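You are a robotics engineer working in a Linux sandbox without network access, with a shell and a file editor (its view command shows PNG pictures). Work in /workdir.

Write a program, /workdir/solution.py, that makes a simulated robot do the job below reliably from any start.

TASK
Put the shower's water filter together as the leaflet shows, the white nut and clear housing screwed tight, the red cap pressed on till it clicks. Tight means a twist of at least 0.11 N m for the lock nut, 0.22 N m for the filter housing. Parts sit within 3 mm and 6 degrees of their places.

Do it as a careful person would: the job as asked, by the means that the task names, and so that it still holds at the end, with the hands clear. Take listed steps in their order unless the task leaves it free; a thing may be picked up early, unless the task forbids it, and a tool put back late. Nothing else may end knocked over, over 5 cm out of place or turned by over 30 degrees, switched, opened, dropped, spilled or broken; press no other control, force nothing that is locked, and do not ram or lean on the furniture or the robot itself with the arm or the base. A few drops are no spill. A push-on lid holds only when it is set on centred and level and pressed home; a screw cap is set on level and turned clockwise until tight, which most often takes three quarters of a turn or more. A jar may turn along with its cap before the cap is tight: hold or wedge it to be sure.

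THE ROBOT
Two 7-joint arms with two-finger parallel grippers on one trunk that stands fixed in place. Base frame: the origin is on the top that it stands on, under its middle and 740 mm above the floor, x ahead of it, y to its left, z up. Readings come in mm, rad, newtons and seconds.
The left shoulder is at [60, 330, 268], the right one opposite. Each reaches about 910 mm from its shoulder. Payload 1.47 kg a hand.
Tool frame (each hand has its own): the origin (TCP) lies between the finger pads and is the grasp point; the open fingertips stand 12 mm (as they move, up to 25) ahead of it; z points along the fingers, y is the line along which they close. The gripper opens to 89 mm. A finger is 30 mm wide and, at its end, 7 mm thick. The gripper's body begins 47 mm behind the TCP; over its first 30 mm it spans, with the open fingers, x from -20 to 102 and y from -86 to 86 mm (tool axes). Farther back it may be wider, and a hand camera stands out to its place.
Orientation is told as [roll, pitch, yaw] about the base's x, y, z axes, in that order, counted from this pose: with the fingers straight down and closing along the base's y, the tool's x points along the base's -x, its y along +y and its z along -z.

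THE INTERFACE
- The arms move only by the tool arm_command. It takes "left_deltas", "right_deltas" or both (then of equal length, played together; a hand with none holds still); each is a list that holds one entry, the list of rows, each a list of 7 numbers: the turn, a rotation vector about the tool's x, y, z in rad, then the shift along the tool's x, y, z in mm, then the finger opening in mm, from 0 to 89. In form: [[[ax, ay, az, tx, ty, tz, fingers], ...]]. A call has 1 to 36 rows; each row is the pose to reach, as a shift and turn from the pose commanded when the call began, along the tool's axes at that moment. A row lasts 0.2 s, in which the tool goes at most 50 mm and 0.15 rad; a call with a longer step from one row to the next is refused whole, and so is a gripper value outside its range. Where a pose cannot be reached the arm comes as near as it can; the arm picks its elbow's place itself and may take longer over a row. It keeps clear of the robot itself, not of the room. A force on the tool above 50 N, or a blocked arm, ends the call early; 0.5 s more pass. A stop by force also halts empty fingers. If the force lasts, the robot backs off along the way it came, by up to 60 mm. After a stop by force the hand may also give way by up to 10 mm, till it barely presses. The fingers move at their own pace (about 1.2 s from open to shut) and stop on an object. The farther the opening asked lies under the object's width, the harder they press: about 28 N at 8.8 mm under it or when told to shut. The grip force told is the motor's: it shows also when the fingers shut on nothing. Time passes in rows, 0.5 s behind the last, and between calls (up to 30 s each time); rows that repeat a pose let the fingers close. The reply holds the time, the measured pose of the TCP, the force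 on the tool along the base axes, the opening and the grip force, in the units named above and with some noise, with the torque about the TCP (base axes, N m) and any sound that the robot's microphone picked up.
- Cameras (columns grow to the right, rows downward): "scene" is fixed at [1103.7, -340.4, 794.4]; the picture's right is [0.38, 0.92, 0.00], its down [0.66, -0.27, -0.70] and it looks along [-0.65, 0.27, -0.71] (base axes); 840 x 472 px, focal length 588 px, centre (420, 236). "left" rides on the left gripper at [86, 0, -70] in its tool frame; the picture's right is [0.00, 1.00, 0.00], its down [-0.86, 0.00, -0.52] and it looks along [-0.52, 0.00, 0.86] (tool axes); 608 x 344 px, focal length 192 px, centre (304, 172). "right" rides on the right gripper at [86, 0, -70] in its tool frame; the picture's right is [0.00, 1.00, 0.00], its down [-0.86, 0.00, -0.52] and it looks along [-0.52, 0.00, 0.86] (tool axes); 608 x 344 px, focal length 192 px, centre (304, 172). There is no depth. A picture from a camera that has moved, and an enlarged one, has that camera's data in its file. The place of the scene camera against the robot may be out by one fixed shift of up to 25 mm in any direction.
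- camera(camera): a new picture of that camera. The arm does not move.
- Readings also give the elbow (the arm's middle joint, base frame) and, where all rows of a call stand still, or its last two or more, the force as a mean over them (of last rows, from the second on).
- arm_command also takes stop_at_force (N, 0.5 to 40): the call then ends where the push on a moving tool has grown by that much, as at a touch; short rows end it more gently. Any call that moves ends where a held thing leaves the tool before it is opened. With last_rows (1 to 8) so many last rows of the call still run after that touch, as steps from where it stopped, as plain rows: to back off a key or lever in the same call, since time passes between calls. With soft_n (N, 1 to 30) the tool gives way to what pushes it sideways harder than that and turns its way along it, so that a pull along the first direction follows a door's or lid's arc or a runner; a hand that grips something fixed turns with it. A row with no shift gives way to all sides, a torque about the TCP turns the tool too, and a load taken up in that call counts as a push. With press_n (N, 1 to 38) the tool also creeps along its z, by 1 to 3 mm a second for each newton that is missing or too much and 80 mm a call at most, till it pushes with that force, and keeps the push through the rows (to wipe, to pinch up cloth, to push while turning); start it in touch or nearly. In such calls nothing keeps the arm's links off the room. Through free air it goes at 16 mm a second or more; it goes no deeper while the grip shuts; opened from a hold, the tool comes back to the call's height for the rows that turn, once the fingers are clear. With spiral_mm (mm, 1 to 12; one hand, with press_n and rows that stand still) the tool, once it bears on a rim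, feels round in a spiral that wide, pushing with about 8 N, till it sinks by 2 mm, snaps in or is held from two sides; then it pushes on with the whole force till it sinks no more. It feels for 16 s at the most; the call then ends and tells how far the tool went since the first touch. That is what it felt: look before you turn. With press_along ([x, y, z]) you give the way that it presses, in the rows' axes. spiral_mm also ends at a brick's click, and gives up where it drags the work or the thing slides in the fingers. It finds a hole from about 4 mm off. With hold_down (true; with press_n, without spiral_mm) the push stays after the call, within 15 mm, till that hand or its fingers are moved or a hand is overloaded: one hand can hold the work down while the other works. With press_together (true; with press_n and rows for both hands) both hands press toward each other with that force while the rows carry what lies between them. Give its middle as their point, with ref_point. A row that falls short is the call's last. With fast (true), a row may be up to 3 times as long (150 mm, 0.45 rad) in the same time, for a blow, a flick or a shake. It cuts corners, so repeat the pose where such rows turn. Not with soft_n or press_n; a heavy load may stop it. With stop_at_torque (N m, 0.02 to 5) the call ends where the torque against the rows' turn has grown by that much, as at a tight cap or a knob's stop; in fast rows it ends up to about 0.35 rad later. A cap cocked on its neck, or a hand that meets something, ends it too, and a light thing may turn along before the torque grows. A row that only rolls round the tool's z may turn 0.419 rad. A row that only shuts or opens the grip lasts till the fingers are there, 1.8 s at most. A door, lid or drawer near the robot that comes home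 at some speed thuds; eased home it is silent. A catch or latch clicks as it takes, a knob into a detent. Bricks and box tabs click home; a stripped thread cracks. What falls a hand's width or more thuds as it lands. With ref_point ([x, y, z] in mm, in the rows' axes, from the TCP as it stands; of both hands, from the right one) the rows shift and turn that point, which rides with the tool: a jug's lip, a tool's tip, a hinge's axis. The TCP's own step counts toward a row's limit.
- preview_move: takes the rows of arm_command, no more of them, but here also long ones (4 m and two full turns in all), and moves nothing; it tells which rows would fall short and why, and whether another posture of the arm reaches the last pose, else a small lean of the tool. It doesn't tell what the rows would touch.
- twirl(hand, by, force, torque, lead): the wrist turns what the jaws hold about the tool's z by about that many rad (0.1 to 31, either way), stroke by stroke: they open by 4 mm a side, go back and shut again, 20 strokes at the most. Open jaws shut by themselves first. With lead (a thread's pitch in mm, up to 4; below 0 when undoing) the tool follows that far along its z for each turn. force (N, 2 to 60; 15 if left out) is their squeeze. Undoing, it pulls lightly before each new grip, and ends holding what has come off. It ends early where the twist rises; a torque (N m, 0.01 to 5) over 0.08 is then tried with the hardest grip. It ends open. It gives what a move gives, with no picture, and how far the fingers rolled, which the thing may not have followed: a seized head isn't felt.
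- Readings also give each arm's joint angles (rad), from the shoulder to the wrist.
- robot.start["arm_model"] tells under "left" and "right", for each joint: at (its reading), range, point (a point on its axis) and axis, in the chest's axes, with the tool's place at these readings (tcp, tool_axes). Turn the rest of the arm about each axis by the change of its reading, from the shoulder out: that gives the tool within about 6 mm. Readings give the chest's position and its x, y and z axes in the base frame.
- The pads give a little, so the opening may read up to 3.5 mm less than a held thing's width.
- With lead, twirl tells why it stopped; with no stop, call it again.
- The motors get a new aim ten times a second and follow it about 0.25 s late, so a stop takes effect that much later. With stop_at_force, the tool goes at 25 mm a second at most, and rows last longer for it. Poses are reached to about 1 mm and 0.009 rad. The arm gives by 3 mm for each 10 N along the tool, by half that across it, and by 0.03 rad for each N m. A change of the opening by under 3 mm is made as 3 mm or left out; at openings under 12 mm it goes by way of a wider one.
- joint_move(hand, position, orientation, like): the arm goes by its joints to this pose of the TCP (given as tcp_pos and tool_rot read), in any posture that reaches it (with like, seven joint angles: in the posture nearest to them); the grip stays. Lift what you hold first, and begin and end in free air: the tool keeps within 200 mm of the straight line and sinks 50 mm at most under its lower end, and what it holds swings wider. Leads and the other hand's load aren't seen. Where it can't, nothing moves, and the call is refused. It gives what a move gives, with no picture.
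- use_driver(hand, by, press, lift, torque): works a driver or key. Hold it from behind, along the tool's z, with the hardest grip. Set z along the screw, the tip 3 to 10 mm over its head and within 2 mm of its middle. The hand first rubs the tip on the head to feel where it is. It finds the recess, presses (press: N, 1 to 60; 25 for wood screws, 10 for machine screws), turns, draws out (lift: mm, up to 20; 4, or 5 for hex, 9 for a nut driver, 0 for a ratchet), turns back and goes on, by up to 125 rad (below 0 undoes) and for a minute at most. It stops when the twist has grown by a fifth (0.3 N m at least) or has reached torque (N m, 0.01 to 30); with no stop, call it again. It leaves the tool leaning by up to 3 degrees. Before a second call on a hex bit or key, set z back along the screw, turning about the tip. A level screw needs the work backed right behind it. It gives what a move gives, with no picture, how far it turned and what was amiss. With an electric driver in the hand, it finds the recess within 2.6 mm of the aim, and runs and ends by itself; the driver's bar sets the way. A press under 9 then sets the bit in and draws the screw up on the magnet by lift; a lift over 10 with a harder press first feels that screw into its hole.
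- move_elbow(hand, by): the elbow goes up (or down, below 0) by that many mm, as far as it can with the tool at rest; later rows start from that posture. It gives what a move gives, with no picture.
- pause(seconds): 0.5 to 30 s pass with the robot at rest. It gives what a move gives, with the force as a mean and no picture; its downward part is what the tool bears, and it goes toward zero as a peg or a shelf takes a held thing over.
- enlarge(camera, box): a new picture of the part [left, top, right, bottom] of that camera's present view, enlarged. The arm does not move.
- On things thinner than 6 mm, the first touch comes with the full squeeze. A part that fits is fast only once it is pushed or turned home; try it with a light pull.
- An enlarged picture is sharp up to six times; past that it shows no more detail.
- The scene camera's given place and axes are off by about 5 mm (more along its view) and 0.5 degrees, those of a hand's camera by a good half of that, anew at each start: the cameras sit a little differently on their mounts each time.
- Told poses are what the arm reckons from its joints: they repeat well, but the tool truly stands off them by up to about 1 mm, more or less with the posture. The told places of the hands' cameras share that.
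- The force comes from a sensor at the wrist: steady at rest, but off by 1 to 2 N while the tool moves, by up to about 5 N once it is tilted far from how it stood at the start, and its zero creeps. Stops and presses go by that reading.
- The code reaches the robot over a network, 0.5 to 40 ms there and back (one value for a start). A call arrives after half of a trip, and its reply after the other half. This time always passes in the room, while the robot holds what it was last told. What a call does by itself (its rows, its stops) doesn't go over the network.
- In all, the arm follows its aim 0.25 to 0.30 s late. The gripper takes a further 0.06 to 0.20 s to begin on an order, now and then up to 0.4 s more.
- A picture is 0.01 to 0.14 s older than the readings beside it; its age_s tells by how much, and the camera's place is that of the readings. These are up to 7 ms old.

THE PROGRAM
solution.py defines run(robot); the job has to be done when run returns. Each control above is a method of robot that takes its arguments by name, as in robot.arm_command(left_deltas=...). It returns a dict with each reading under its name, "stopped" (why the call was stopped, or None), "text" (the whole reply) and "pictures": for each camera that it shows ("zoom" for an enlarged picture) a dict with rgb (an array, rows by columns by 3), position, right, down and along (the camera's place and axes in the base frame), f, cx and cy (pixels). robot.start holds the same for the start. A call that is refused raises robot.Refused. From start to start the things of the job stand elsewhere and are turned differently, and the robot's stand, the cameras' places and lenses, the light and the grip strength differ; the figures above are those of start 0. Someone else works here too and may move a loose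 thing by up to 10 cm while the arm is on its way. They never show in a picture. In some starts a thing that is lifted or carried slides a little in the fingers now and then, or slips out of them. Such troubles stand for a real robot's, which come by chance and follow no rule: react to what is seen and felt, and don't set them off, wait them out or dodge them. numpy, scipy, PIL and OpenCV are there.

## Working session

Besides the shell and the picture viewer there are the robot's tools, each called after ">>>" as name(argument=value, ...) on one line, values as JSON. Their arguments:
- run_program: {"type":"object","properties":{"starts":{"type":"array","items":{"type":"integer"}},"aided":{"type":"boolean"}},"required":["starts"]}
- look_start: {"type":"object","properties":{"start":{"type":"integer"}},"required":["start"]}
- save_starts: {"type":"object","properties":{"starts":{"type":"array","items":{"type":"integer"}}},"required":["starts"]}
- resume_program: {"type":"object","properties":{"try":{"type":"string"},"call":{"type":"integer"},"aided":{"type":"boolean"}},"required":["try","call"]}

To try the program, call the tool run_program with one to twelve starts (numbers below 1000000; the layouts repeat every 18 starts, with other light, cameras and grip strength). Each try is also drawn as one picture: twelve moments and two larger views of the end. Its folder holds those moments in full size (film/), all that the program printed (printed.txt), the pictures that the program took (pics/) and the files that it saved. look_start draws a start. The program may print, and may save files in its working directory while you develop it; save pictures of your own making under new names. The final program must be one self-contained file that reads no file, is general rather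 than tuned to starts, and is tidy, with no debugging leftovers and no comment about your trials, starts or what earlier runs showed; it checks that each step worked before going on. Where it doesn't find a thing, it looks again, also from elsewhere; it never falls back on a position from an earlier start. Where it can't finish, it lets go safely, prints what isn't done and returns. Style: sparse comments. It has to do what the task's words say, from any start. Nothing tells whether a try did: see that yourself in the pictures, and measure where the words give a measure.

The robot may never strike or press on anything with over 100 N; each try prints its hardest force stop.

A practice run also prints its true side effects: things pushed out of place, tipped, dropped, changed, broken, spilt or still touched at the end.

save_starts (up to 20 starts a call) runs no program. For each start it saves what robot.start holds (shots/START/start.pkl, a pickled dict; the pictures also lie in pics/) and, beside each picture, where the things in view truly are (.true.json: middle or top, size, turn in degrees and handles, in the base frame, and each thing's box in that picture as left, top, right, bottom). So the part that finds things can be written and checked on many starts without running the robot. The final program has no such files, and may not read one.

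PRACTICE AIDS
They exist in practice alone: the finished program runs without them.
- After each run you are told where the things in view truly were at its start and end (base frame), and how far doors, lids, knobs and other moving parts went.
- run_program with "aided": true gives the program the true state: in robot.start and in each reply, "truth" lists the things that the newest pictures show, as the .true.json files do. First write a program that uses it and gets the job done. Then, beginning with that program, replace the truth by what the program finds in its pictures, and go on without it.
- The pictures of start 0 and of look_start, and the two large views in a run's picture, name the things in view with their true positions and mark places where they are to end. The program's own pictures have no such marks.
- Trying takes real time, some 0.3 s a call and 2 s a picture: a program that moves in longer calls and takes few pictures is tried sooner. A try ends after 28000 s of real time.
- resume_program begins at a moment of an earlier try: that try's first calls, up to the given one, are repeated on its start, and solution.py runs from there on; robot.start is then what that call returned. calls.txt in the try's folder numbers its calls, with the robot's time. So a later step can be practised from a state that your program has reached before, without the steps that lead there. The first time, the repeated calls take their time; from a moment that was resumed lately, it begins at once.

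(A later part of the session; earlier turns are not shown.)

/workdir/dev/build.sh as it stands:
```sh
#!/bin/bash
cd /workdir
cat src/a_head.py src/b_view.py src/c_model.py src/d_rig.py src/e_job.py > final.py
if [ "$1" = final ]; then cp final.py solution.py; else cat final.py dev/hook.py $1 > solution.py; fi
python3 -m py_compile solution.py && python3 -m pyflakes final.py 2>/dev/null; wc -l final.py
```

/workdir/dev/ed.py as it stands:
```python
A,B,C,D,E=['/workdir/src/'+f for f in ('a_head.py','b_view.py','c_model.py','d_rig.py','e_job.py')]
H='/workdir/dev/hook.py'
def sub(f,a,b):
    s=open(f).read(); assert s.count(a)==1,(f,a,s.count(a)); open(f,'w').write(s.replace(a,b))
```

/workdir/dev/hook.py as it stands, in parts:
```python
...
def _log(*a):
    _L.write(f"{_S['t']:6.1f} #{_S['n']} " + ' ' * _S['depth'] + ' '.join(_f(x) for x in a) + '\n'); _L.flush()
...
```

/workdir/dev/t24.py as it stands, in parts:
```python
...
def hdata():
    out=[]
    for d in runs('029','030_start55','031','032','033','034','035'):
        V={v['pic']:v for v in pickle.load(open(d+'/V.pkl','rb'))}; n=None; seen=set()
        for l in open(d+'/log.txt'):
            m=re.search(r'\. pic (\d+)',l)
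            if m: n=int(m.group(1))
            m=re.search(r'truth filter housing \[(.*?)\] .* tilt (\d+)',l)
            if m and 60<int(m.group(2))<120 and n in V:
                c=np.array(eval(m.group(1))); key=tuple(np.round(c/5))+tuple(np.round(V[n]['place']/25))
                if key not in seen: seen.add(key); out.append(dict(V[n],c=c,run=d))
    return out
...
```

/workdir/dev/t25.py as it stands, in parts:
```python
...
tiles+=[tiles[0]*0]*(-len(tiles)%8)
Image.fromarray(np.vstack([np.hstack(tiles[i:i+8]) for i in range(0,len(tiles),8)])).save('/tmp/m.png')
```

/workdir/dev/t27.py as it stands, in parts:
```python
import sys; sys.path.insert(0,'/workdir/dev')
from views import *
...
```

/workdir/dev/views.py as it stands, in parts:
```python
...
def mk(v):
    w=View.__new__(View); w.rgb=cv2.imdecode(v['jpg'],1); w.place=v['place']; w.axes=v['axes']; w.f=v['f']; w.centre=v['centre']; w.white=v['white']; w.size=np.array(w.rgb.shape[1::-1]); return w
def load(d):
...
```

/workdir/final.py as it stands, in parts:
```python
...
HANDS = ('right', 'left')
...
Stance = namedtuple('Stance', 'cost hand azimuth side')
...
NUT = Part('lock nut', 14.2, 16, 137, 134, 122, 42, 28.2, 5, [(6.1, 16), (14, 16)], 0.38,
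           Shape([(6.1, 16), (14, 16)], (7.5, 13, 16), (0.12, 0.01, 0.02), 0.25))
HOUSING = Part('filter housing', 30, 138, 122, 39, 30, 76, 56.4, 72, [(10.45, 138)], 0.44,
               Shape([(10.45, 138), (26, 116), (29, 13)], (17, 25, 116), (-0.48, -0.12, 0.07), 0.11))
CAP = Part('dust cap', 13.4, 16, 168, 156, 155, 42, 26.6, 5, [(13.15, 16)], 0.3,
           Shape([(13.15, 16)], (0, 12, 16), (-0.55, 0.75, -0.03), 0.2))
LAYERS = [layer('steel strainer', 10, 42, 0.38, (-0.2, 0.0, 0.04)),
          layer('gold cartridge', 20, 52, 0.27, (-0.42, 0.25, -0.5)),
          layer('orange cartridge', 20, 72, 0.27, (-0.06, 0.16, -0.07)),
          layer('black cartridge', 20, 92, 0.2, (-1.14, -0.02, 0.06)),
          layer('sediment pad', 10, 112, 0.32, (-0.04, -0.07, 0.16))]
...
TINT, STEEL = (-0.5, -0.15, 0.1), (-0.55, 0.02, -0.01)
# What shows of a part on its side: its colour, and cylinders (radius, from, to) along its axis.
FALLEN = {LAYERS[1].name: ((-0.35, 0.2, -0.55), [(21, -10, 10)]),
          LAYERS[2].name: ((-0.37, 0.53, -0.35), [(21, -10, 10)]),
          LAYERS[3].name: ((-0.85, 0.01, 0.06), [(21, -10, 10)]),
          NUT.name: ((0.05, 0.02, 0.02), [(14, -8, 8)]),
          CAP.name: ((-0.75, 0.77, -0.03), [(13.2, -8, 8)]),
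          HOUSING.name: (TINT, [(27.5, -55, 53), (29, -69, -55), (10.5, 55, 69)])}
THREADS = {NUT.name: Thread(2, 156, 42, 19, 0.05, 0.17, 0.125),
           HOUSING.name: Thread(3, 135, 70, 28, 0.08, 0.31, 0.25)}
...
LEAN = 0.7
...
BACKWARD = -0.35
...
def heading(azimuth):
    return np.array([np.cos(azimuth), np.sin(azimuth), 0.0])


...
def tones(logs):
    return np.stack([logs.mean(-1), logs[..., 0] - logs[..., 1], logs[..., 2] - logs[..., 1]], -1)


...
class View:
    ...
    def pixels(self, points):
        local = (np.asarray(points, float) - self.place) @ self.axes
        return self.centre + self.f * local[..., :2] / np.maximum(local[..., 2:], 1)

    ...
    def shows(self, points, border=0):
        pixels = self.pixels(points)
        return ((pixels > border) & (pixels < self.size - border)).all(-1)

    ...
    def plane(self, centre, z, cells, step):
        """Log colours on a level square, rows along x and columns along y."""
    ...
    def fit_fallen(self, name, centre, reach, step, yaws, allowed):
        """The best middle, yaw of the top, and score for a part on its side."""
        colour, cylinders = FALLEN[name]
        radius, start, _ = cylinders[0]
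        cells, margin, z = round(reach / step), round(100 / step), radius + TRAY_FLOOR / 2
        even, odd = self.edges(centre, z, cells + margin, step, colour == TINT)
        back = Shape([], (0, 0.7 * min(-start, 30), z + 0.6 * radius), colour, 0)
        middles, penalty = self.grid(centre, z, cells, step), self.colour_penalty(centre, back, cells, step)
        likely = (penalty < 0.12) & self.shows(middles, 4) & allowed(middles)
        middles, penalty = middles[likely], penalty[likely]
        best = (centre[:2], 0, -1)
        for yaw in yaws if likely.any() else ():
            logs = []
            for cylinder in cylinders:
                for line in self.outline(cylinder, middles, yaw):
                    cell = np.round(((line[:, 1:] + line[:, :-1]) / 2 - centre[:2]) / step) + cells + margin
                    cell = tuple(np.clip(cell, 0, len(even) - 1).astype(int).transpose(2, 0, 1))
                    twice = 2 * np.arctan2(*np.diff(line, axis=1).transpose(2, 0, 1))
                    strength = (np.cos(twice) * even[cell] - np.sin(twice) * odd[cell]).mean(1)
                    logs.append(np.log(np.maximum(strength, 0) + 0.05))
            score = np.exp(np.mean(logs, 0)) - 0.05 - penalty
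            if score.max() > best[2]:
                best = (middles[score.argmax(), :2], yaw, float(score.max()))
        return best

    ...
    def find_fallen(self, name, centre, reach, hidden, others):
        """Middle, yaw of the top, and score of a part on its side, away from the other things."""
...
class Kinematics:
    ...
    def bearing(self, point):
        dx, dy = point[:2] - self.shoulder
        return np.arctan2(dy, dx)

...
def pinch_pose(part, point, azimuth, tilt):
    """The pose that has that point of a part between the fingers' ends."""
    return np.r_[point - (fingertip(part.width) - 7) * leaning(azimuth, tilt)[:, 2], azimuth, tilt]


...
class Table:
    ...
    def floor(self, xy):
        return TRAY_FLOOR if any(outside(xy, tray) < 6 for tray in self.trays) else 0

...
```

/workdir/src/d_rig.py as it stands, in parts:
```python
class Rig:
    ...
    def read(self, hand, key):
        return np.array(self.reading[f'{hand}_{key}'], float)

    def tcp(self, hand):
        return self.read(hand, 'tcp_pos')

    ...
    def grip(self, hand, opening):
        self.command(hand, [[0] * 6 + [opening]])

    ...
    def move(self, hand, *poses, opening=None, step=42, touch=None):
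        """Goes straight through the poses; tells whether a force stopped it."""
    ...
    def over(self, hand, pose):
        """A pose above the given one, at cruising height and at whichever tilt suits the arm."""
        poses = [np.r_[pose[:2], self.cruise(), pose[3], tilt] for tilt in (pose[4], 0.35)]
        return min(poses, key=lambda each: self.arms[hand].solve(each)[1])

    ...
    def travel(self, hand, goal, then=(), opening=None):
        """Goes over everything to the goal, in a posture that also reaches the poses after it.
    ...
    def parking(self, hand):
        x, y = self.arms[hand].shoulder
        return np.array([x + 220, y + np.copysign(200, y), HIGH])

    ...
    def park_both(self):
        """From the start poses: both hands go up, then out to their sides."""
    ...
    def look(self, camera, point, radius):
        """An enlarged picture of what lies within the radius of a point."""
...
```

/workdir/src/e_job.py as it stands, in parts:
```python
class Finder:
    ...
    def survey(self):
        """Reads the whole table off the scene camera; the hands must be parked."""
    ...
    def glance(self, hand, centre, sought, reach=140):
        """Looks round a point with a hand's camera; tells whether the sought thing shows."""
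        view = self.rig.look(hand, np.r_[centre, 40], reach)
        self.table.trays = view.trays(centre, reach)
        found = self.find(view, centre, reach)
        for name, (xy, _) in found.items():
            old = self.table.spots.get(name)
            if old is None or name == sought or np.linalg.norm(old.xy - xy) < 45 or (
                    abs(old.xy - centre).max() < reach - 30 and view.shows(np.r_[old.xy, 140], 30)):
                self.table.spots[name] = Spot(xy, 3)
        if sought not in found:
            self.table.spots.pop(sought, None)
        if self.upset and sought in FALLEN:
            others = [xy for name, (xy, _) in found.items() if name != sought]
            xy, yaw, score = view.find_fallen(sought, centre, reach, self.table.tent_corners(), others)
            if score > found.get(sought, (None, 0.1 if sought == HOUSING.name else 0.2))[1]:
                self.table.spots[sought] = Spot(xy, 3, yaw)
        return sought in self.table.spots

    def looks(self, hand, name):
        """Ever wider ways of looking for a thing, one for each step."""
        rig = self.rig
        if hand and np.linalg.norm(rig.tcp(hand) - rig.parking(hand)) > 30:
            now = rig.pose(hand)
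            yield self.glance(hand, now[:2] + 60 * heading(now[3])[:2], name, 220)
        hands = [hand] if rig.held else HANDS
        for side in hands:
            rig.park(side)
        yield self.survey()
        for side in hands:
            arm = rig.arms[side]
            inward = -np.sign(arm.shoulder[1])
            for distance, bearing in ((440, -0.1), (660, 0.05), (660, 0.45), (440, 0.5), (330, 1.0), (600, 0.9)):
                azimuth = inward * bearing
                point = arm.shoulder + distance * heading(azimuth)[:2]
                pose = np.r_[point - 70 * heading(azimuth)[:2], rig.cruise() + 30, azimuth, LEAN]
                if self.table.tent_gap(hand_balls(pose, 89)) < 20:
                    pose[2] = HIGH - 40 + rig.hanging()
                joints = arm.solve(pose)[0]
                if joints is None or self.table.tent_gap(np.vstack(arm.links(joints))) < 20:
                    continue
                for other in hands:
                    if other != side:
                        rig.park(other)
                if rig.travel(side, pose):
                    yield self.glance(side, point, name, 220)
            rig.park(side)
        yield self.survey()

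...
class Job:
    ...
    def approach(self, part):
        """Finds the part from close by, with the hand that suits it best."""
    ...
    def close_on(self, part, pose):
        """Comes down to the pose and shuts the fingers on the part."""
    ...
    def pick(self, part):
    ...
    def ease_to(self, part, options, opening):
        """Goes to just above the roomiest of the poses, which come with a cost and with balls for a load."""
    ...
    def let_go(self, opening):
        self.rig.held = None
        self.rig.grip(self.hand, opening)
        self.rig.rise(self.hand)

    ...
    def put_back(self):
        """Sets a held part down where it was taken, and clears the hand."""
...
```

```bash
cd /workdir; n=$(grep -n "slipped" runs/049_start123/log.txt | head -1 | cut -d: -f1); sed -n "$((n-14)),$((n+24))p" runs/049_start123/log.txt | cut -c1-230; cat > /tmp/q.py <<'EOF'
import sys; sys.path.insert(0,'/workdir/dev')
from views import *
V=pickle.load(open('/workdir/runs/049_start123/V.pkl','rb'))
P=np.array([319,-222,24.])
ims=[]
for v in V[-16:]:
    w=mk(v)
    if w.shows(P,10):
        i=w.rgb[...,::-1].copy(); u=w.pixels(P).astype(int); print(v['pic'],v['camera'],u,i.shape)
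        i=cv2.copyMakeBorder(i,80,80,80,80,0)[u[1]:u[1]+160,u[0]:u[0]+160]; i=cv2.resize(i,(320,320),interpolation=cv2.INTER_CUBIC); cv2.putText(i,str(v['pic']),(3,14),0,0.5,(0,255,255)); ims.append(i)
while len(ims)%4: ims.append(ims[0]*0)
cv2.imwrite('/tmp/m.png',np.vstack([np.hstack(ims[i:i+4]) for i in range(0,len(ims),4)]))
EOF
python3 /tmp/q.py
```

```text
 262.5 #197   park left
 264.2 #199     . arm r 3  [198.500,-295.000,204.400] F [-0.300,0.200,0.200] M 0.080 w 53.500 j [0.06, -0.8, 0.65, 2.72, -0.04, 1.64, 2.35]  
 264.2 #199   travel -> True
 264.2 #199   first_reached -> St(2.5,r,-1.92,0)
 270.5 #200     . arm r 9 {stop_at_f:5} [198.600,-294.700,62.000] F [-0.500,0.300,0.200] M 0.110 w 53.500 j [-0.11, -0.38, 0.92, 2.91, -0.04, 1.09, 2.63]  
 270.5 #201     . pic 44 {camera:right, box:[232,183,376,264]} 
 270.5 #201   fit [197.47, -298.82] [[6.400,10],[19.450,10],[21.050,10]] 8 -> [[197.07, -298.32],0.706]
 271.3 #202     . arm r 1  [199.100,-294.200,43.700] F [-0.400,0.600,0.400] M 0.110 w 53.500 j [-0.18, -0.28, 0.97, 2.92, -0.11, 1.01, 2.7]  
 272.6 #203     . arm r 4 {stop_at_f:3} [198.400,-294.600,30.600] F [-0.800,0.200,0.400] M 0.140 w 53.500 j [-0.24, -0.2, 1.01, 2.92, -0.19, 0.96, 2.79]  
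 274.5 #204     . arm r 1  [198.400,-294.600,30.600] F [-0.600,0.300,0.600] M 0.120 w 40.800 j [-0.24, -0.2, 1.01, 2.92, -0.19, 0.96, 2.79]  
 274.5 #204  place sediment pad
 274.5 #204   carry sediment pad
 274.5 #204    park left
 277.0 #206      . arm r 16  [339.500,-193.600,208.300] F [-0.300,0.400,0.300] M 0.100 w 13.200 j [-0.23, -0.05, 0.95, 2.17, -0.31, 1.61, 2.67] stopped in row 10 (right hand): the held thing left the tool; the commanded pose is no
 277.0 #206    !! travel Retry('the sediment pad slipped out of the fingers')
 277.0 #206    !! first_reached Retry('the sediment pad slipped out of the fingers')
 277.0 #206   !! carry Retry('the sediment pad slipped out of the fingers')
 277.0 #206  !! place Retry('the sediment pad slipped out of the fingers')
 277.0 #206  put_back
 278.4 #207     . arm r 1  [339.300,-193.600,208.100] F [-0.600,0.300,0.400] M 0.120 w 24.800 j [-0.23, -0.05, 0.95, 2.18, -0.31, 1.61, 2.67]  
 278.4 #207  pick sediment pad
 278.4 #207   approach sediment pad
 278.4 #207    glance right [320.81, -250.68] sediment pad 220
 278.4 #208       . pic 45 {camera:right, box:[38,24,572,326]} 
 278.4 #208     find -> {water fil:[[465.81, -149.68],0.120]}
 278.4 #208    <- glance False
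 278.4 #208    park right
 282.0 #210       . arm r 12  [280.000,-529.900,389.800] F [-0.600,0.700,0.200] M 0.010 w 24.800 j [0.12, -0.72, -0.52, 2.08, -0.33, 1.71, 0.4]  
 282.0 #210     travel -> True
 282.0 #210    park left
 282.0 #210    survey
 282.0 #211       . pic 46 {camera:scene} 
 282.0 #211     leaflet -> [[734.0, 150.0],6.240,1.332]
 282.0 #211     find -> {lock nut:[[608.6, -105.0],0.527], dust cap:[[671.6, -107.8],0.300], filter ho:[[745.8, -134.4],0.218], water fil:[[449.0, -163.8],0.172]}
 282.0 #212       . pic 47 {camera:scene, box:[329,259,697,465]} 
 282.0 #212     find -> {lock nut:[[608.0, -105.0],0.670], dust cap:[[671.0, -108.0],0.470], filter ho:[[745.0, -134.0],0.340]}
 282.0 #213       . pic 48 {camera:scene, box:[196,124,489,289]} 
 282.0 #213     find -> {water fil:[[447.0, -164.0],0.174]}
 282.0 #214       . pic 49 {camera:scene, box:[255,184,581,367]} 
48 scene [417 360] (472, 840, 3)
49 scene [223 170] (472, 840, 3)
50 right [191 331] (344, 608, 3)
53 right [324 303] (344, 608, 3)
58 left [566 135] (344, 608, 3)
59 left [408 177] (344, 608, 3)
62 scene [417 360] (472, 840, 3)
63 scene [223 170] (472, 840, 3)
```

View /tmp/m.png

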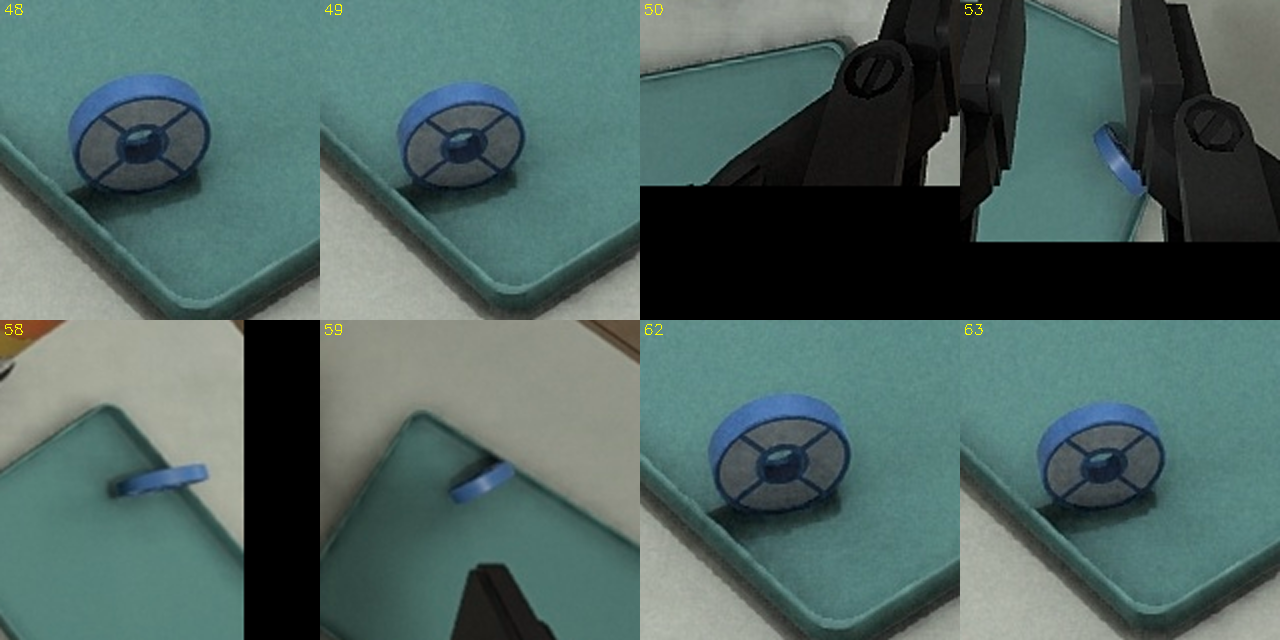

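```bash
cd /workdir; cat > /tmp/p.py <<'EOF'
from ed import *
sub(A,"""FALLEN = {LAYERS[1].name: ((-0.35, 0.2, -0.55), [(21, -10, 10)]),
""","""FALLEN = {LAYERS[0].name: ((-0.2, 0.0, 0.02), [(21, -5, 5)]),
          LAYERS[1].name: ((-0.35, 0.2, -0.55), [(21, -10, 10)]),
""")
sub(A,"""          NUT.name: ((0.05, 0.02, 0.02), [(14, -8, 8)]),
""","""          LAYERS[4].name: ((-0.25, -0.35, 0.45), [(21, -5, 5)]),
          NUT.name: ((0.05, 0.02, 0.02), [(14, -8, 8)]),
""")
sub(B,"z + 0.6 * radius), colour, 0)","z + radius - min(0.4 * radius, -0.8 * start)), colour, 0)")
sub(E,"""        rig = self.rig
        if hand and np.linalg.norm(rig.tcp(hand) - rig.parking(hand)) > 30:
""","""        rig = self.rig
        hands = [hand] if rig.held else HANDS
        for side in hands:
            if not rig.held and rig.opening[side] < 89:
                rig.grip(side, 89)
        if hand and np.linalg.norm(rig.tcp(hand) - rig.parking(hand)) > 30:
""")
sub(E,"""            yield self.glance(hand, now[:2] + 60 * heading(now[3])[:2], name, 220)
        hands = [hand] if rig.held else HANDS
""","""            yield self.glance(hand, now[:2] + 60 * heading(now[3])[:2], name, 220)
""")
EOF
cd dev && PYTHONPATH=. python3 /tmp/p.py; cd ..; dev/build.sh; cat > /tmp/q.py <<'EOF'
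import sys; sys.path.insert(0,'/workdir/dev')
from views import *
V=pickle.load(open('/workdir/runs/049_start123/V.pkl','rb'))
P=np.array([319,-222,24.])
for v in V[-20:]:
    w=mk(v)
    if v['pic']<45: continue
    r=w.find_fallen(LAYERS[4].name,v['point'][:2],220,[],[])
    r0=w.find_fallen(LAYERS[0].name,v['point'][:2],220,[],[])
    c=tones(np.median(w.plane(P,43,2,1),(0,1))) if w.shows(P,10) else None
    print(v['pic'],v['camera'],v['point'].round(),w.shows(P,10),np.round(r[0]),round(r[1],2),round(r[2],2),'| steel',np.round(r0[0]),round(r0[2],2),None if c is None else c.round(2))
EOF
python3 /tmp/q.py; head -50 dev/x3.py; grep -l "on its side\|lay" dev/x*.py
```

```text
1466 final.py
45 right [ 321. -251.   40.] True [ 320. -224.] 2.78 0.22 | steel [ 540. -154.] 0.24 [-0.52 -0.25  0.35]
47 scene [ 684. -156.   50.] False [ 684. -156.] 0 -1 | steel [ 611. -108.] 0.25 None
48 scene [ 249. -173.   50.] True [ 304. -221.] 2.82 0.39 | steel [ 377. -112.] 0.35 [-0.59 -0.08  0.08]
49 scene [ 466. -164.   50.] True [ 304. -220.] 2.68 0.38 | steel [ 376. -112.] 0.35 [-0.58 -0.07  0.09]
50 right [ 498. -374.   40.] True [ 498. -374.] 0 -1 | steel [ 453. -313.] 0.19 [-2.01  0.04 -0.01]
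51 right [ 719. -297.   40.] False [ 719. -297.] 0 -1 | steel [ 677. -364.] 0.26 None
52 right [654. -43.  40.] False [654. -43.] 0 -1 | steel [565. 175.] 0.25 None
53 right [ 446. -119.   40.] True [ 318. -222.] 2.66 0.19 | steel [ 486. -165.] 0.26 [-0.42 -0.29  0.41]
54 right [433. 140.  40.] False [433. 140.] 0 -1 | steel [654. 169.] 0.2 None
55 left [498. 374.  40.] False [498. 374.] 0 -1 | steel [404. 158.] 0.11 None
56 left [719. 297.  40.] False [719. 297.] 0 -1 | steel [596. 172.] 0.14 None
57 left [654.  43.  40.] False [654.  43.] 0 -1 | steel [645. 178.] 0.32 None
58 left [446. 119.  40.] True [446. 119.] 0 -1 | steel [624. 137.] 0.13 [-0.28 -0.32  0.37]
59 left [ 433. -140.   40.] True [ 321. -221.] -0.04 0.18 | steel [ 489. -182.] 0.26 [-0.45 -0.35  0.38]
61 scene [ 685. -156.   50.] False [ 685. -156.] 0 -1 | steel [ 674. -107.] 0.26 None
62 scene [ 249. -173.   50.] True [ 304. -221.] 2.88 0.4 | steel [ 378. -113.] 0.36 [-0.59 -0.08  0.08]
63 scene [ 467. -164.   50.] True [ 304. -220.] 2.68 0.39 | steel [ 377. -112.] 0.36 [-0.59 -0.06  0.09]

def _DEV(job):
    rig = job.rig
    rig.park_both(); job.finder.survey()
    for part in (LAYERS[1], LAYERS[2], LAYERS[3], NUT, CAP, HOUSING):
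        try:
            job.stance = job.approach(part); hand = job.hand
            xy = job.table.spots[part.name].xy; fl = job.table.floor(xy)
            b = rig.arms[hand].bearing(xy)
            job.turn_over(part, np.r_[xy, fl + (HOUSING_GRIP if part is HOUSING else 14)], b + np.arange(8) * np.pi / 4)
            for back, turn in ((45, 0), (120, 0.8)):
                az = b + turn
                if rig.travel(hand, np.r_[xy - back * heading(az)[:2], 205, az, LEAN], opening=89):
                    rig.look(hand, np.r_[xy, 41], 140 if back == 45 else 220)
                    _log('TRUTH', str(_T[part.name]))
        except Retry as e:
            print(part.name, e); job.put_back()
    rig.park('right'); rig.park('left'); job.finder.survey()
```

```bash
cd /workdir; cat > /tmp/p.py <<'EOF'
from ed import *
import re
s=open(A).read()
i=s.index('# What shows of a part on its side'); j=s.index('THREADS = ')
s=s[:i]+'''# What shows of a part on its side: its colour, cylinders (radius, from, to) along its axis,
# and the lowest score that counts as seen.
FALLEN = {LAYERS[0].name: ((-0.2, 0.0, 0.02), [(21, -5, 5)], 0.3),
          LAYERS[1].name: ((-0.35, 0.2, -0.55), [(21, -10, 10)], 0.15),
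          LAYERS[2].name: ((-0.37, 0.53, -0.35), [(21, -10, 10)], 0.15),
          LAYERS[3].name: ((-0.85, 0.01, 0.06), [(21, -10, 10)], 0.2),
          LAYERS[4].name: ((-0.42, -0.3, 0.38), [(21, -5, 5)], 0.12),
          NUT.name: ((0.05, 0.02, 0.02), [(14, -8, 8)], 0.2),
          CAP.name: ((-0.75, 0.77, -0.03), [(13.2, -8, 8)], 0.2),
          HOUSING.name: (TINT, [(27.5, -55, 53), (29, -69, -55), (10.5, 55, 69)], 0.1)}
'''+s[j:]
open(A,'w').write(s)
sub(B,"colour, cylinders = FALLEN[name]","colour, cylinders, _ = FALLEN[name]")
sub(E,"found.get(sought, (None, 0.1 if sought == HOUSING.name else 0.2))[1]","found.get(sought, (None, FALLEN[sought][2]))[1]")
EOF
cd dev && PYTHONPATH=. python3 /tmp/p.py; cd ..; cat > dev/x9.py <<'EOF'

def _DEV(job):
    rig = job.rig
    rig.park_both(); job.finder.survey()
    for part in (LAYERS[0], LAYERS[4]):
        try:
            job.approach(part); hand = job.hand
            xy = job.table.spots[part.name].xy; fl = job.table.floor(xy)
            opts = [(pinch_pose(part, np.r_[xy, fl + 13.2] - 8 * heading(a), a, BACKWARD), 0, []) for a in np.arange(16) * np.pi / 8]
            g = job.ease_to(part, opts, 56)
            job.stance, job.origin = Stance(0, hand, g[3], 0), np.r_[xy, fl]
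            job.offset = np.array([0, 0, 30.])
            job.close_on(part, g)
            rig.move(hand, g + [0, 0, 70, 0, 0], rig.over(hand, g))
            opts = [(pinch_pose(part, np.r_[xy, fl + 13], a, 1.22), 0, []) for a in np.arange(16) * np.pi / 8]
            r = job.ease_to(part, opts, 56)
            rig.move(hand, r - [0, 0, 10, 0, 0], step=2, touch=2)
            job.let_go(62)
            b = rig.arms[hand].bearing(xy)
            for back, turn, z in ((45, 0, 205), (45, 0.8, 205), (45, -0.8, 205), (45, 1.5, 205), (150, 0.5, 235), (-40, -0.5, 235)):
                az = b + turn
                if rig.travel(hand, np.r_[xy - back * heading(az)[:2], z, az, LEAN], opening=89):
                    rig.look(hand, np.r_[xy, 41], 140 if back == 45 else 220)
                    _log('TRUTH', str(_T[part.name]))
            print(_T[part.name])
            job.finder.upset = True; job.table.spots.pop(part.name, None); job.laid = None
            for k in range(4):
                try:
                    job.pick(part); print('picked'); job.put_back(); break
                except Retry as e:
                    print(part.name, e); job.put_back()
            job.finder.upset = False
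        except (Retry, Failed) as e:
            print(part.name, e); job.put_back()
EOF
dev/build.sh dev/x9.py
```

```text
1467 final.py
```

>>> run_program(starts=[1,2,8,6], aided=true)

```text
start 1: the program ran to its end; ended at 99 s after 61 calls; force stops 0; side effects: none; picture: runs/050_start1/film.png
truly, at the start (base frame, mm): water filter base middle [484.0, -107.0, 69.0], turned -71.0 degrees; sealing ring middle [636.0, -204.0, 14.0], turned 83.0 degrees; steel strainer middle [325.0, -140.0, 9.0], turned 90.0 degrees; gold cartridge middle [193.0, -237.0, 14.0], turned 101.0 degrees; orange cartridge middle [250.0, -140.0, 14.0], turned 90.0 degrees; black cartridge middle [325.0, -220.0, 14.0], turned 90.0 degrees; sediment pad middle [108.0, -216.0, 5.0], turned 89.0 degrees; lock nut middle [621.0, -121.0, 12.0], turned 83.0 degrees; filter housing middle [754.0, -162.0, 73.0], turned 83.0 degrees; dust cap middle [683.0, -128.0, 12.0], turned 83.0 degrees; filter layer tray middle [250.0, -180.0, 7.0], turned 0.0 degrees; filter leaflet middle [737.0, 139.0, 133.0], turned -9.0 degrees; small red t-shirt middle [296.0, 146.0, 11.0], its own corners (two of the hem, then the upper outer ends) [[269.0, 255.0, 12.0], [343.0, 255.0, 8.0], [362.0, 176.0, 9.0], [231.0, 174.0, 11.0]], the middle of its top edge [291.0, 258.0, 8.0], 27% lying open; filter housing tray middle [690.0, -175.0, 7.0], turned -7.0 degrees
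truly, at the end (base frame, mm): water filter base middle [484.0, -107.0, 69.0], turned -71.0 degrees; sealing ring middle [636.0, -204.0, 14.0], turned 83.0 degrees; steel strainer middle [302.0, -164.0, 9.0], turned 88.0 degrees; gold cartridge middle [193.0, -237.0, 14.0], turned 101.0 degrees; orange cartridge middle [250.0, -140.0, 14.0], turned 90.0 degrees; black cartridge middle [325.0, -220.0, 14.0], turned 90.0 degrees; sediment pad middle [108.0, -216.0, 5.0], turned 89.0 degrees; lock nut middle [621.0, -121.0, 12.0], turned 83.0 degrees; filter housing middle [754.0, -162.0, 73.0], turned 83.0 degrees; dust cap middle [683.0, -128.0, 12.0], turned 83.0 degrees; filter layer tray middle [250.0, -180.0, 7.0], turned 0.0 degrees; small red t-shirt middle [296.0, 146.0, 11.0], its own corners (two of the hem, then the upper outer ends) [[269.0, 255.0, 12.0], [343.0, 255.0, 8.0], [362.0, 176.0, 9.0], [231.0, 174.0, 11.0]], the middle of its top edge [291.0, 258.0, 8.0], 27% lying open
steel strainer the fingers did not close well on the steel strainer
sediment pad no way to shift the sediment pad was found
t 98.9 real 150 cpu 13

start 2: the program ran to its end; ended at 357 s after 204 calls; force stops 0; side effects: none; picture: runs/050_start2/film.png
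truly, at the start (base frame, mm): water filter base middle [460.0, -3.0, 69.0], turned -50.0 degrees; sealing ring middle [551.0, 208.0, 14.0], turned 176.0 degrees; steel strainer middle [490.0, -125.0, 9.0], turned 180.0 degrees; gold cartridge middle [570.0, -216.0, 14.0], turned -9.0 degrees; orange cartridge middle [490.0, -200.0, 14.0], turned 180.0 degrees; black cartridge middle [570.0, -125.0, 14.0], turned 180.0 degrees; sediment pad middle [636.0, -292.0, 5.0], turned 132.0 degrees; lock nut middle [469.0, 189.0, 12.0], turned 176.0 degrees; filter housing middle [503.0, 324.0, 73.0], turned 176.0 degrees; dust cap middle [473.0, 252.0, 12.0], turned 176.0 degrees; filter leaflet middle [246.0, 164.0, 133.0], turned 92.0 degrees; filter housing tray middle [519.0, 260.0, 7.0], turned 86.0 degrees; filter layer tray middle [530.0, -200.0, 7.0], turned 90.0 degrees; small red t-shirt middle [204.0, -154.0, 11.0], its own corners (two of the hem, then the upper outer ends) [[95.0, -181.0, 12.0], [95.0, -107.0, 8.0], [174.0, -88.0, 9.0], [176.0, -219.0, 11.0]], the middle of its top edge [92.0, -159.0, 8.0], 27% lying open
truly, at the end (base frame, mm): 
{'name': 'steel strainer', 'centre': [498.0, -134.0, 24.0], 'size': [43.0, 41.0, 10.0], 'yaw': -91.0, 'tilt': 90, 'foot_top_z': [-2.0, 51.0]}
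steel strainer the steel strainer is nowhere to be seen
{'name': 'sediment pad', 'centre': [644.0, -289.0, 20.0], 'size': [43.0, 41.0, 10.0], 'yaw': -23.0, 'tilt': 90, 'foot_top_z': [-9.0, 50.0]}
sediment pad the sediment pad lay on its side
picked
t 356.6 real 542 cpu 62

start 8: the program ran to its end; ended at 314 s after 182 calls; force stops 0; side effects: none; picture: runs/050_start8/film.png
truly, at the start (base frame, mm): water filter base middle [484.0, -112.0, 69.0], turned 25.0 degrees; sealing ring middle [660.0, -216.0, 14.0], turned 90.0 degrees; steel strainer middle [325.0, -140.0, 9.0], turned 90.0 degrees; gold cartridge middle [149.0, -69.0, 10.0], turned -164.0 degrees; orange cartridge middle [250.0, -140.0, 14.0], turned 90.0 degrees; black cartridge middle [325.0, -220.0, 14.0], turned 90.0 degrees; sediment pad middle [242.0, -206.0, 9.0], turned -104.0 degrees; lock nut middle [635.0, -135.0, 12.0], turned 90.0 degrees; filter housing middle [772.0, -160.0, 73.0], turned 90.0 degrees; dust cap middle [698.0, -135.0, 12.0], turned 90.0 degrees; filter leaflet middle [703.0, 127.0, 133.0], turned 16.0 degrees; small red t-shirt middle [296.0, 146.0, 11.0], its own corners (two of the hem, then the upper outer ends) [[269.0, 255.0, 12.0], [343.0, 255.0, 8.0], [362.0, 176.0, 9.0], [231.0, 174.0, 11.0]], the middle of its top edge [291.0, 258.0, 8.0], 27% lying open; filter layer tray middle [250.0, -180.0, 7.0], turned 0.0 degrees; filter housing tray middle [710.0, -180.0, 7.0], turned 0.0 degrees
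truly, at the end (base frame, mm): water filter base middle [484.0, -112.0, 69.0], turned 25.0 degrees; sealing ring middle [660.0, -216.0, 14.0], turned 90.0 degrees; steel strainer middle [319.0, -133.0, 24.0], turned -113.0 degrees; gold cartridge middle [149.0, -69.0, 10.0], turned -164.0 degrees; orange cartridge middle [250.0, -140.0, 14.0], turned 90.0 degrees; black cartridge middle [325.0, -220.0, 14.0], turned 90.0 degrees; sediment pad middle [199.0, -196.0, 9.0], turned 163.0 degrees; lock nut middle [635.0, -135.0, 12.0], turned 90.0 degrees; filter housing middle [772.0, -160.0, 73.0], turned 90.0 degrees; dust cap middle [698.0, -135.0, 12.0], turned 90.0 degrees; filter layer tray middle [250.0, -180.0, 7.0], turned 0.0 degrees
{'name': 'steel strainer', 'centre': [319.0, -133.0, 24.0], 'size': [43.0, 41.0, 10.0], 'yaw': -113.0, 'tilt': 90, 'foot_top_z': [-2.0, 51.0]}
steel strainer the steel strainer is nowhere to be seen
{'name': 'sediment pad', 'centre': [242.0, -194.0, 24.0], 'size': [43.0, 41.0, 10.0], 'yaw': 46.0, 'tilt': 90, 'foot_top_z': [-2.0, 51.0]}
sediment pad the sediment pad lay on its side
picked
t 314.0 real 501 cpu 55

start 6: the program ran to its end; ended at 393 s after 226 calls; force stops 0; side effects: none; picture: runs/050_start6/film.png
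truly, at the start (base frame, mm): water filter base middle [485.0, -145.0, 69.0], turned 95.0 degrees; sealing ring middle [651.0, -209.0, 14.0], turned 90.0 degrees; steel strainer middle [326.0, -138.0, 9.0], turned 91.0 degrees; gold cartridge middle [197.0, -210.0, 14.0], turned 81.0 degrees; orange cartridge middle [251.0, -139.0, 14.0], turned 91.0 degrees; black cartridge middle [327.0, -218.0, 14.0], turned 91.0 degrees; sediment pad middle [176.0, -140.0, 9.0], turned 91.0 degrees; lock nut middle [627.0, -127.0, 12.0], turned 90.0 degrees; filter housing middle [763.0, -153.0, 73.0], turned 90.0 degrees; dust cap middle [690.0, -128.0, 12.0], turned 90.0 degrees; filter layer tray middle [251.0, -179.0, 7.0], turned 1.0 degrees; filter leaflet middle [708.0, 145.0, 133.0], turned -6.0 degrees; small red t-shirt middle [296.0, 146.0, 11.0], its own corners (two of the hem, then the upper outer ends) [[269.0, 255.0, 12.0], [343.0, 255.0, 8.0], [362.0, 176.0, 9.0], [231.0, 174.0, 11.0]], the middle of its top edge [291.0, 258.0, 8.0], 27% lying open; filter housing tray middle [701.0, -173.0, 7.0], turned 0.0 degrees
truly, at the end (base frame, mm): water filter base middle [485.0, -145.0, 69.0], turned 95.0 degrees; sealing ring middle [651.0, -209.0, 14.0], turned 90.0 degrees; steel strainer middle [332.0, -145.0, 24.0], turned 0.0 degrees; gold cartridge middle [197.0, -210.0, 14.0], turned 81.0 degrees; orange cartridge middle [251.0, -139.0, 14.0], turned 91.0 degrees; black cartridge middle [327.0, -218.0, 14.0], turned 91.0 degrees; sediment pad middle [219.0, -50.0, 20.0], turned -46.0 degrees; lock nut middle [627.0, -127.0, 12.0], turned 90.0 degrees; filter housing middle [763.0, -153.0, 73.0], turned 90.0 degrees; dust cap middle [690.0, -128.0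, 12.0], turned 90.0 degrees; filter layer tray middle [251.0, -179.0, 7.0], turned 1.0 degrees; small red t-shirt middle [296.0, 146.0, 11.0], its own corners (two of the hem, then the upper outer ends) [[269.0, 255.0, 12.0], [343.0, 255.0, 8.0], [362.0, 176.0, 9.0], [231.0, 174.0, 11.0]], the middle of its top edge [291.0, 258.0, 8.0], 27% lying open
{'name': 'steel strainer', 'centre': [332.0, -145.0, 24.0], 'size': [43.0, 41.0, 10.0], 'yaw': 0.0, 'tilt': 90, 'foot_top_z': [-5.0, 54.0]}
steel strainer the steel strainer is nowhere to be seen
{'name': 'sediment pad', 'centre': [185.0, -146.0, 24.0], 'size': [43.0, 41.0, 10.0], 'yaw': 0.0, 'tilt': 90, 'foot_top_z': [-5.0, 54.0]}
sediment pad the sediment pad lay on its side
sediment pad the sediment pad lay on its side
sediment pad the sediment pad lay on its side
sediment pad the sediment pad lay on its side
t 393.4 real 651 cpu 64
```

```bash
cd /workdir; awk '/TRUTH.*sediment/{f=1} f' runs/050_start6/log.txt | grep -v "preview\|park\|pickings\|travel ->\|first_reached\|find ->\|TRUTH\|  truth [^s]" | sed 's/ j \[[^]]*\]//; s/ M [-0-9.]*//' | cut -c1-175 | sed -n 6,95p
```

```text
 247.0 #145   truth sediment pad [185.000,-146.000,24.000] [-5.000,54.000] tilt 90
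 247.0 #149 swing left [132.68, -146.77, 205.0, 0.17, 0.7]
 248.9 #150    . arm l 6  [199.900,-100.700,389.800] F [-0.100,0.300,-1.200] w 89.000  
 252.8 #151    . joi l 0 {like:[1.642,0.125,0.116,1.546..7]} [132.900,-147.200,389.600] F [0.300,0.000,-0.300] w 89.000  
 252.8 #151 <- swing True
 256.6 #156   . arm l 12  [76.400,-28.500,235.300] F [0.000,-0.300,-1.100] w 89.000  
 256.6 #157   . pic 42 {camera:left, box:[71,0,537,264]} 
 256.6 #157   truth sediment pad [185.000,-146.000,24.000] [-5.000,54.000] tilt 90
 259.1 #159   . arm l 9  [166.900,-178.000,236.000] F [0.000,0.200,-1.100] w 89.000  
 259.1 #160   . pic 43 {camera:left, box:[47,53,561,344]} 
 259.1 #160   truth sediment pad [185.000,-146.000,24.000] [-5.000,54.000] tilt 90
 259.1 #160 pick sediment pad
 259.1 #160  approach sediment pad
 259.1 #160   glance left [151.64, -236.03] sediment pad 220
 259.1 #161      . pic 44 {camera:left, box:[61,41,547,315]} 
 259.1 #161    find_fallen -> [[184.64, -143.03],1.560,0.150]
 259.1 #161   <- glance True
 262.2 #163     . arm l 6  [222.600,-110.600,204.500] F [-0.200,0.500,-0.600] w 89.000  
 262.2 #163   glance left [184.64, -143.03] sediment pad
 262.2 #164      . pic 45 {camera:left, box:[130,83,476,279]} 
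 262.2 #164      truth sediment pad [185.000,-146.000,24.000] [-5.000,54.000] tilt 90
 262.2 #164    find_fallen -> [[185.64, -145.03],1.620,0.299]
 262.2 #164   <- glance True
 262.2 #164  <- approach [[185.64, -145.03],3,1.620]
 262.2 #164  turn_over sediment pad [185.64, -145.03, 24.85] [1.620,4.762]
 262.2 #164   ease_to
 265.2 #166      . arm l 9  [185.200,-144.300,205.100] F [0.000,0.200,-0.800] w 59.500  
 271.1 #167      . arm l 11 {stop_at_f:5} [186.400,-144.500,73.500] F [-0.500,0.200,-0.800] w 59.500  
 271.1 #167   <- ease_to [185.6, -144.33, 40.47, 4.76, 0.35]
 273.6 #168     . arm l 9 {stop_at_f:3} [184.700,-145.000,40.200] F [0.000,0.200,-0.800] w 59.500  
 275.4 #169     . arm l 1  [185.100,-144.700,40.100] F [0.200,0.300,-0.400] w 43.200  
 277.1 #170     . arm l 6  [184.200,-143.500,208.100] F [-0.100,0.200,-1.000] w 43.200  
 277.1 #170   ease_to
 281.2 #172      . arm l 11  [191.900,-143.300,207.700] F [-0.200,0.600,-0.900] w 43.200  
 287.2 #173      . arm l 11 {stop_at_f:5} [190.500,-142.800,73.600] F [-0.200,0.300,-0.600] w 42.200  
 287.2 #173   <- ease_to [190.89, -142.81, 40.47, -2.74, 0.35]
 291.6 #174     . arm l 22 {stop_at_f:2} [190.300,-142.700,38.900] F [-0.100,0.300,-0.100] w 42.200 stopped in row 19 (left hand): the force on the tool changed by as much as 
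 292.7 #175     . arm l 1  [190.300,-142.600,38.900] F [0.000,0.500,-0.600] w 60.200  
 294.4 #176     . arm l 5  [190.500,-143.100,205.200] F [0.000,0.600,-0.700] w 60.200  
 294.4 #176 !! pick Retry('the sediment pad lay on its side')
 294.4 #176 put_back
 295.5 #177    . arm l 1  [190.600,-143.100,205.100] F [0.100,0.500,-0.700] w 72.000  
 295.5 #177 pick sediment pad
 295.5 #177  approach sediment pad
 297.1 #179     . arm l 4  [234.000,-117.900,204.300] F [0.000,-0.100,-0.600] w 89.000  
 297.1 #179   glance left [190.89, -142.81] sediment pad
 297.1 #180      . pic 46 {camera:left, box:[130,84,477,280]} 
 297.1 #180      truth sediment pad [192.000,-147.000,24.000] [-5.000,54.000] tilt 90
 297.1 #180    find_fallen -> [[191.89, -145.81],0.410,0.284]
 297.1 #180   <- glance True
 297.1 #180  <- approach [[191.89, -145.81],3,0.410]
 297.1 #180  turn_over sediment pad [191.89, -145.81, 24.85] [3.552]
 297.1 #180   ease_to
 299.2 #182      . arm l 4  [192.800,-146.300,206.200] F [-0.300,0.700,-0.400] w 60.200  
 305.2 #183      . arm l 11 {stop_at_f:5} [192.200,-144.700,72.600] F [-0.100,0.500,-0.300] w 60.200  
 305.2 #183   <- ease_to [192.53, -145.53, 40.47, 3.55, 0.35]
 307.3 #184     . arm l 8 {stop_at_f:3} [193.200,-145.900,40.800] F [0.100,0.300,-0.500] w 60.200  
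 309.2 #185     . arm l 1  [193.000,-146.000,40.900] F [0.100,0.300,-0.500] w 43.200  
 311.7 #186     . arm l 6  [192.100,-145.500,206.900] F [0.000,0.300,-0.800] w 43.200  
 311.7 #186   ease_to
 314.2 #188      . arm l 4  [196.100,-141.500,207.600] F [-0.100,0.200,-0.600] w 43.200  
 320.2 #189      . arm l 11 {stop_at_f:5} [195.700,-141.800,73.600] F [-0.200,0.300,-0.700] w 43.200  
 320.2 #189   <- ease_to [195.86, -141.72, 40.47, -2.34, 0.35]
 324.5 #190     . arm l 22 {stop_at_f:2} [195.400,-141.600,40.800] F [-0.200,0.700,-0.100] w 43.200 stopped in row 19 (left hand): the force on the tool changed by as much as 
 325.8 #191     . arm l 1  [195.400,-141.600,40.800] F [-0.100,0.500,-0.400] w 59.500  
 327.4 #192     . arm l 5  [195.400,-142.100,205.300] F [0.100,0.400,-0.500] w 59.500  
 327.4 #192 !! pick Retry('the sediment pad lay on its side')
 327.4 #192 put_back
 328.5 #193    . arm l 1  [195.500,-142.100,205.300] F [0.000,0.500,-0.400] w 71.700  
 328.5 #193 pick sediment pad
 328.5 #193  approach sediment pad
 330.3 #195     . arm l 5  [238.800,-117.100,205.600] F [0.100,-0.300,-0.600] w 89.000  
 330.3 #195   glance left [195.86, -141.72] sediment pad
 330.3 #196      . pic 47 {camera:left, box:[131,85,476,280]} 
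 330.3 #196      truth sediment pad [194.000,-143.000,24.000] [-5.000,54.000] tilt 90
 330.3 #196    find_fallen -> [[195.86, -141.72],0.740,0.249]
 330.3 #196   <- glance True
 330.3 #196  <- approach [[195.86, -141.72],3,0.740]
 330.3 #196  turn_over sediment pad [195.86, -141.72, 24.85] [3.882]
 330.3 #196   ease_to
 332.4 #198      . arm l 5  [196.600,-141.600,204.400] F [0.000,0.200,-0.700] w 59.500  
 338.3 #199      . arm l 11 {stop_at_f:5} [196.200,-140.600,73.300] F [0.000,0.500,-0.300] w 59.500  
 338.3 #199   <- ease_to [196.38, -141.24, 40.47, 3.88, 0.35]
 340.6 #200     . arm l 9 {stop_at_f:3} [196.200,-141.900,39.800] F [-0.100,0.300,-0.700] w 59.500  
 342.5 #201     . arm l 1  [196.300,-141.900,39.900] F [-0.200,0.300,-0.500] w 42.900  
 344.2 #202     . arm l 6  [195.500,-140.300,208.400] F [-0.100,0.200,-0.700] w 42.900  
 344.2 #202   ease_to
 347.0 #204      . arm l 4  [202.200,-139.500,207.300] F [-0.300,0.300,-0.600] w 42.900  
 352.9 #205      . arm l 11 {stop_at_f:5} [200.900,-139.400,73.900] F [-0.200,0.300,-0.400] w 42.900  
 352.9 #205   <- ease_to [201.11, -139.5, 40.47, -2.74, 0.35]
```

```bash
cd /workdir; cat > /tmp/q.py <<'EOF'
import sys; sys.path.insert(0,'/workdir/dev')
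from views import *
ims=[]
for d,P in (('050_start2',[498,-134,24]),('050_start8',[319,-133,24]),('050_start6',[332,-145,24])):
    P=np.array(P,float)
    L=open(f'/workdir/runs/{d}/log.txt').read().split('\n'); V={v['pic']:v for v in pickle.load(open(f'/workdir/runs/{d}/V.pkl','rb'))}
    pics=[]
    for l in L:
        m=re.search(r'\. pic (\d+)',l)
        if m: n=int(m.group(1))
        if 'TRUTH' in l and 'steel' in l: pics.append(n)
    for n in pics[:6]:
        v=V[n]; w=mk(v)
        r=w.find_fallen(LAYERS[0].name,P[:2]+[7,3],30,[],[])
        c=tones(np.median(w.plane(P,41,2,1),(0,1)))
        print(d,n,np.round(r[0]-P[:2]),round(r[1],2),round(r[2],2),c.round(2))
        i=w.rgb[...,::-1].copy(); u=w.pixels(P).astype(int)
        i=cv2.copyMakeBorder(i,50,50,50,50,0)[u[1]:u[1]+100,u[0]:u[0]+100]; i=cv2.resize(i,(200,200),interpolation=cv2.INTER_CUBIC); cv2.putText(i,str(v['pic']),(3,14),0,0.5,(0,255,255)); ims.append(i)
while len(ims)%6: ims.append(ims[0]*0)
cv2.imwrite('/tmp/m.png',np.vstack([np.hstack(ims[i:i+6]) for i in range(0,len(ims),6)]))
EOF
python3 /tmp/q.py
```

```text
050_start2 12 [-1.  2.] 3.22 0.15 [-0.23  0.03  0.01]
050_start2 13 [-2.  1.] -0.06 0.27 [0.14 0.02 0.03]
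050_start2 14 [-2.  1.] 3.1 0.25 [0.06 0.02 0.03]
050_start2 15 [-2.  0.] -0.04 0.3 [0.18 0.   0.04]
050_start2 16 [-2.  0.] 3.12 0.19 [-0.31  0.02  0.02]
050_start2 17 [-3.  3.] 0.02 0.16 [-0.61  0.04 -0.01]
050_start8 12 [2. 9.] 2.82 0.28 [ 0.43 -0.04  0.11]
050_start8 13 [0. 8.] 2.93 0.22 [0.22 0.02 0.05]
050_start8 14 [ 0. -6.] -0.1 0.17 [ 0.38 -0.02  0.1 ]
050_start8 15 [1. 9.] 2.85 0.27 [ 0.37 -0.01  0.1 ]
050_start8 16 [ 6. 15.] 2.49 0.13 [ 0.37 -0.04  0.11]
050_start6 12 [-2. -4.] 1.49 0.16 [-0.17  0.03  0.02]
050_start6 13 [-1. -1.] 1.58 0.26 [0.03 0.02 0.02]
050_start6 14 [0. 1.] 1.49 0.22 [-0.06  0.02  0.02]
050_start6 15 [ 3. -1.] 1.54 0.17 [-0.26  0.04  0.02]
050_start6 16 [0. 3.] 1.58 0.23 [-0.52  0.04 -0.02]
```

View /tmp/m.png

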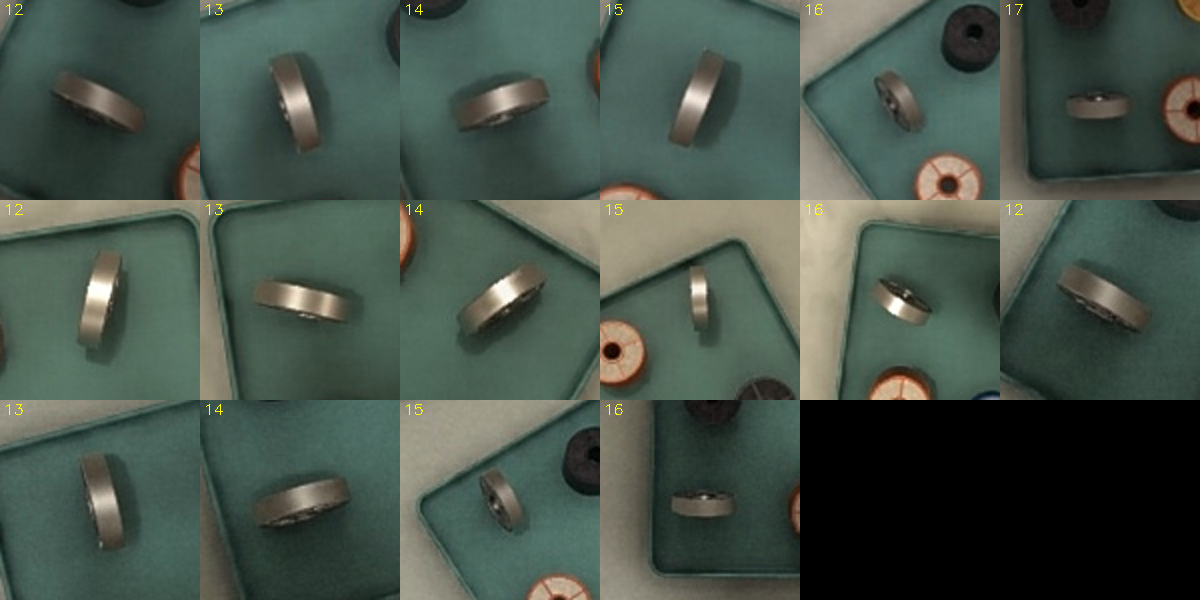

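```bash
cd /workdir; for s in 2 8 6; do echo "== $s"; awk '/^ *[0-9.]+ #[0-9]+ pick steel/{f=1} /nowhere/{f=0} f' runs/050_start$s/log.txt | grep "find_fallen" | sed 's/.*-> //' | tr '\n' ' '; echo; done
```

```text
== 2
[[463.12, -22.01],2.420,0.297] [[406.9, -538.83],1.550,0.114] [[640.28, -187.91],1.860,0.102] [[461.4, -12.82],2.430,0.276] [[496.24, -132.95],3.140,0.206] [[471.07, -24.9],0.490,0.165] [[408.9, 168.03],1.860,0.229] [[557.28, 82.11],1.480,0.103] [[472.4, 14.02],0.880,0.222] [[469.24, -24.85],0.350,0.303] [[499.24, -127.85],3.100,0.253] [[459.4, 190.41],0.880,0.182] [[499.07, -134.9],-0.020,0.251] 
== 8
[[242.63, -290.38],2.970,0.127] [[443.9, -215.93],0.460,0.128] [[642.28, -144.01],0.690,0.261] [[859.4, -206.92],0.180,0.187] [[293.24, 7.95],2.490,0.150] [[512.07, 16.0],0.710,0.102] [[439.9, 208.93],2.680,0.106] [[572.28, 201.01],0.240,0.080] [[449.4, -145.08],2.790,0.171] [[483.24, -84.95],1.790,0.170] [[317.07, -134.0],2.760,0.264] 
== 6
[[331.9, -142.5],1.500,0.185] [[638.0, 64.0],2.360,0.160] [[443.8, -183.83],1.930,0.187] [[811.18, -81.91],0.970,0.150] [[847.3, -199.82],0.140,0.167] [[337.14, -144.95],1.530,0.223] [[510.97, -4.9],0.410,0.105] [[416.8, 153.03],1.720,0.103] [[942.18, 394.11],0.320,0.061] [[462.3, -109.98],0.500,0.147] [[367.14, 276.15],2.190,0.125] [[329.97, -146.9],1.540,0.231] [[636.0, 65.0],2.910,0.159] 
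```

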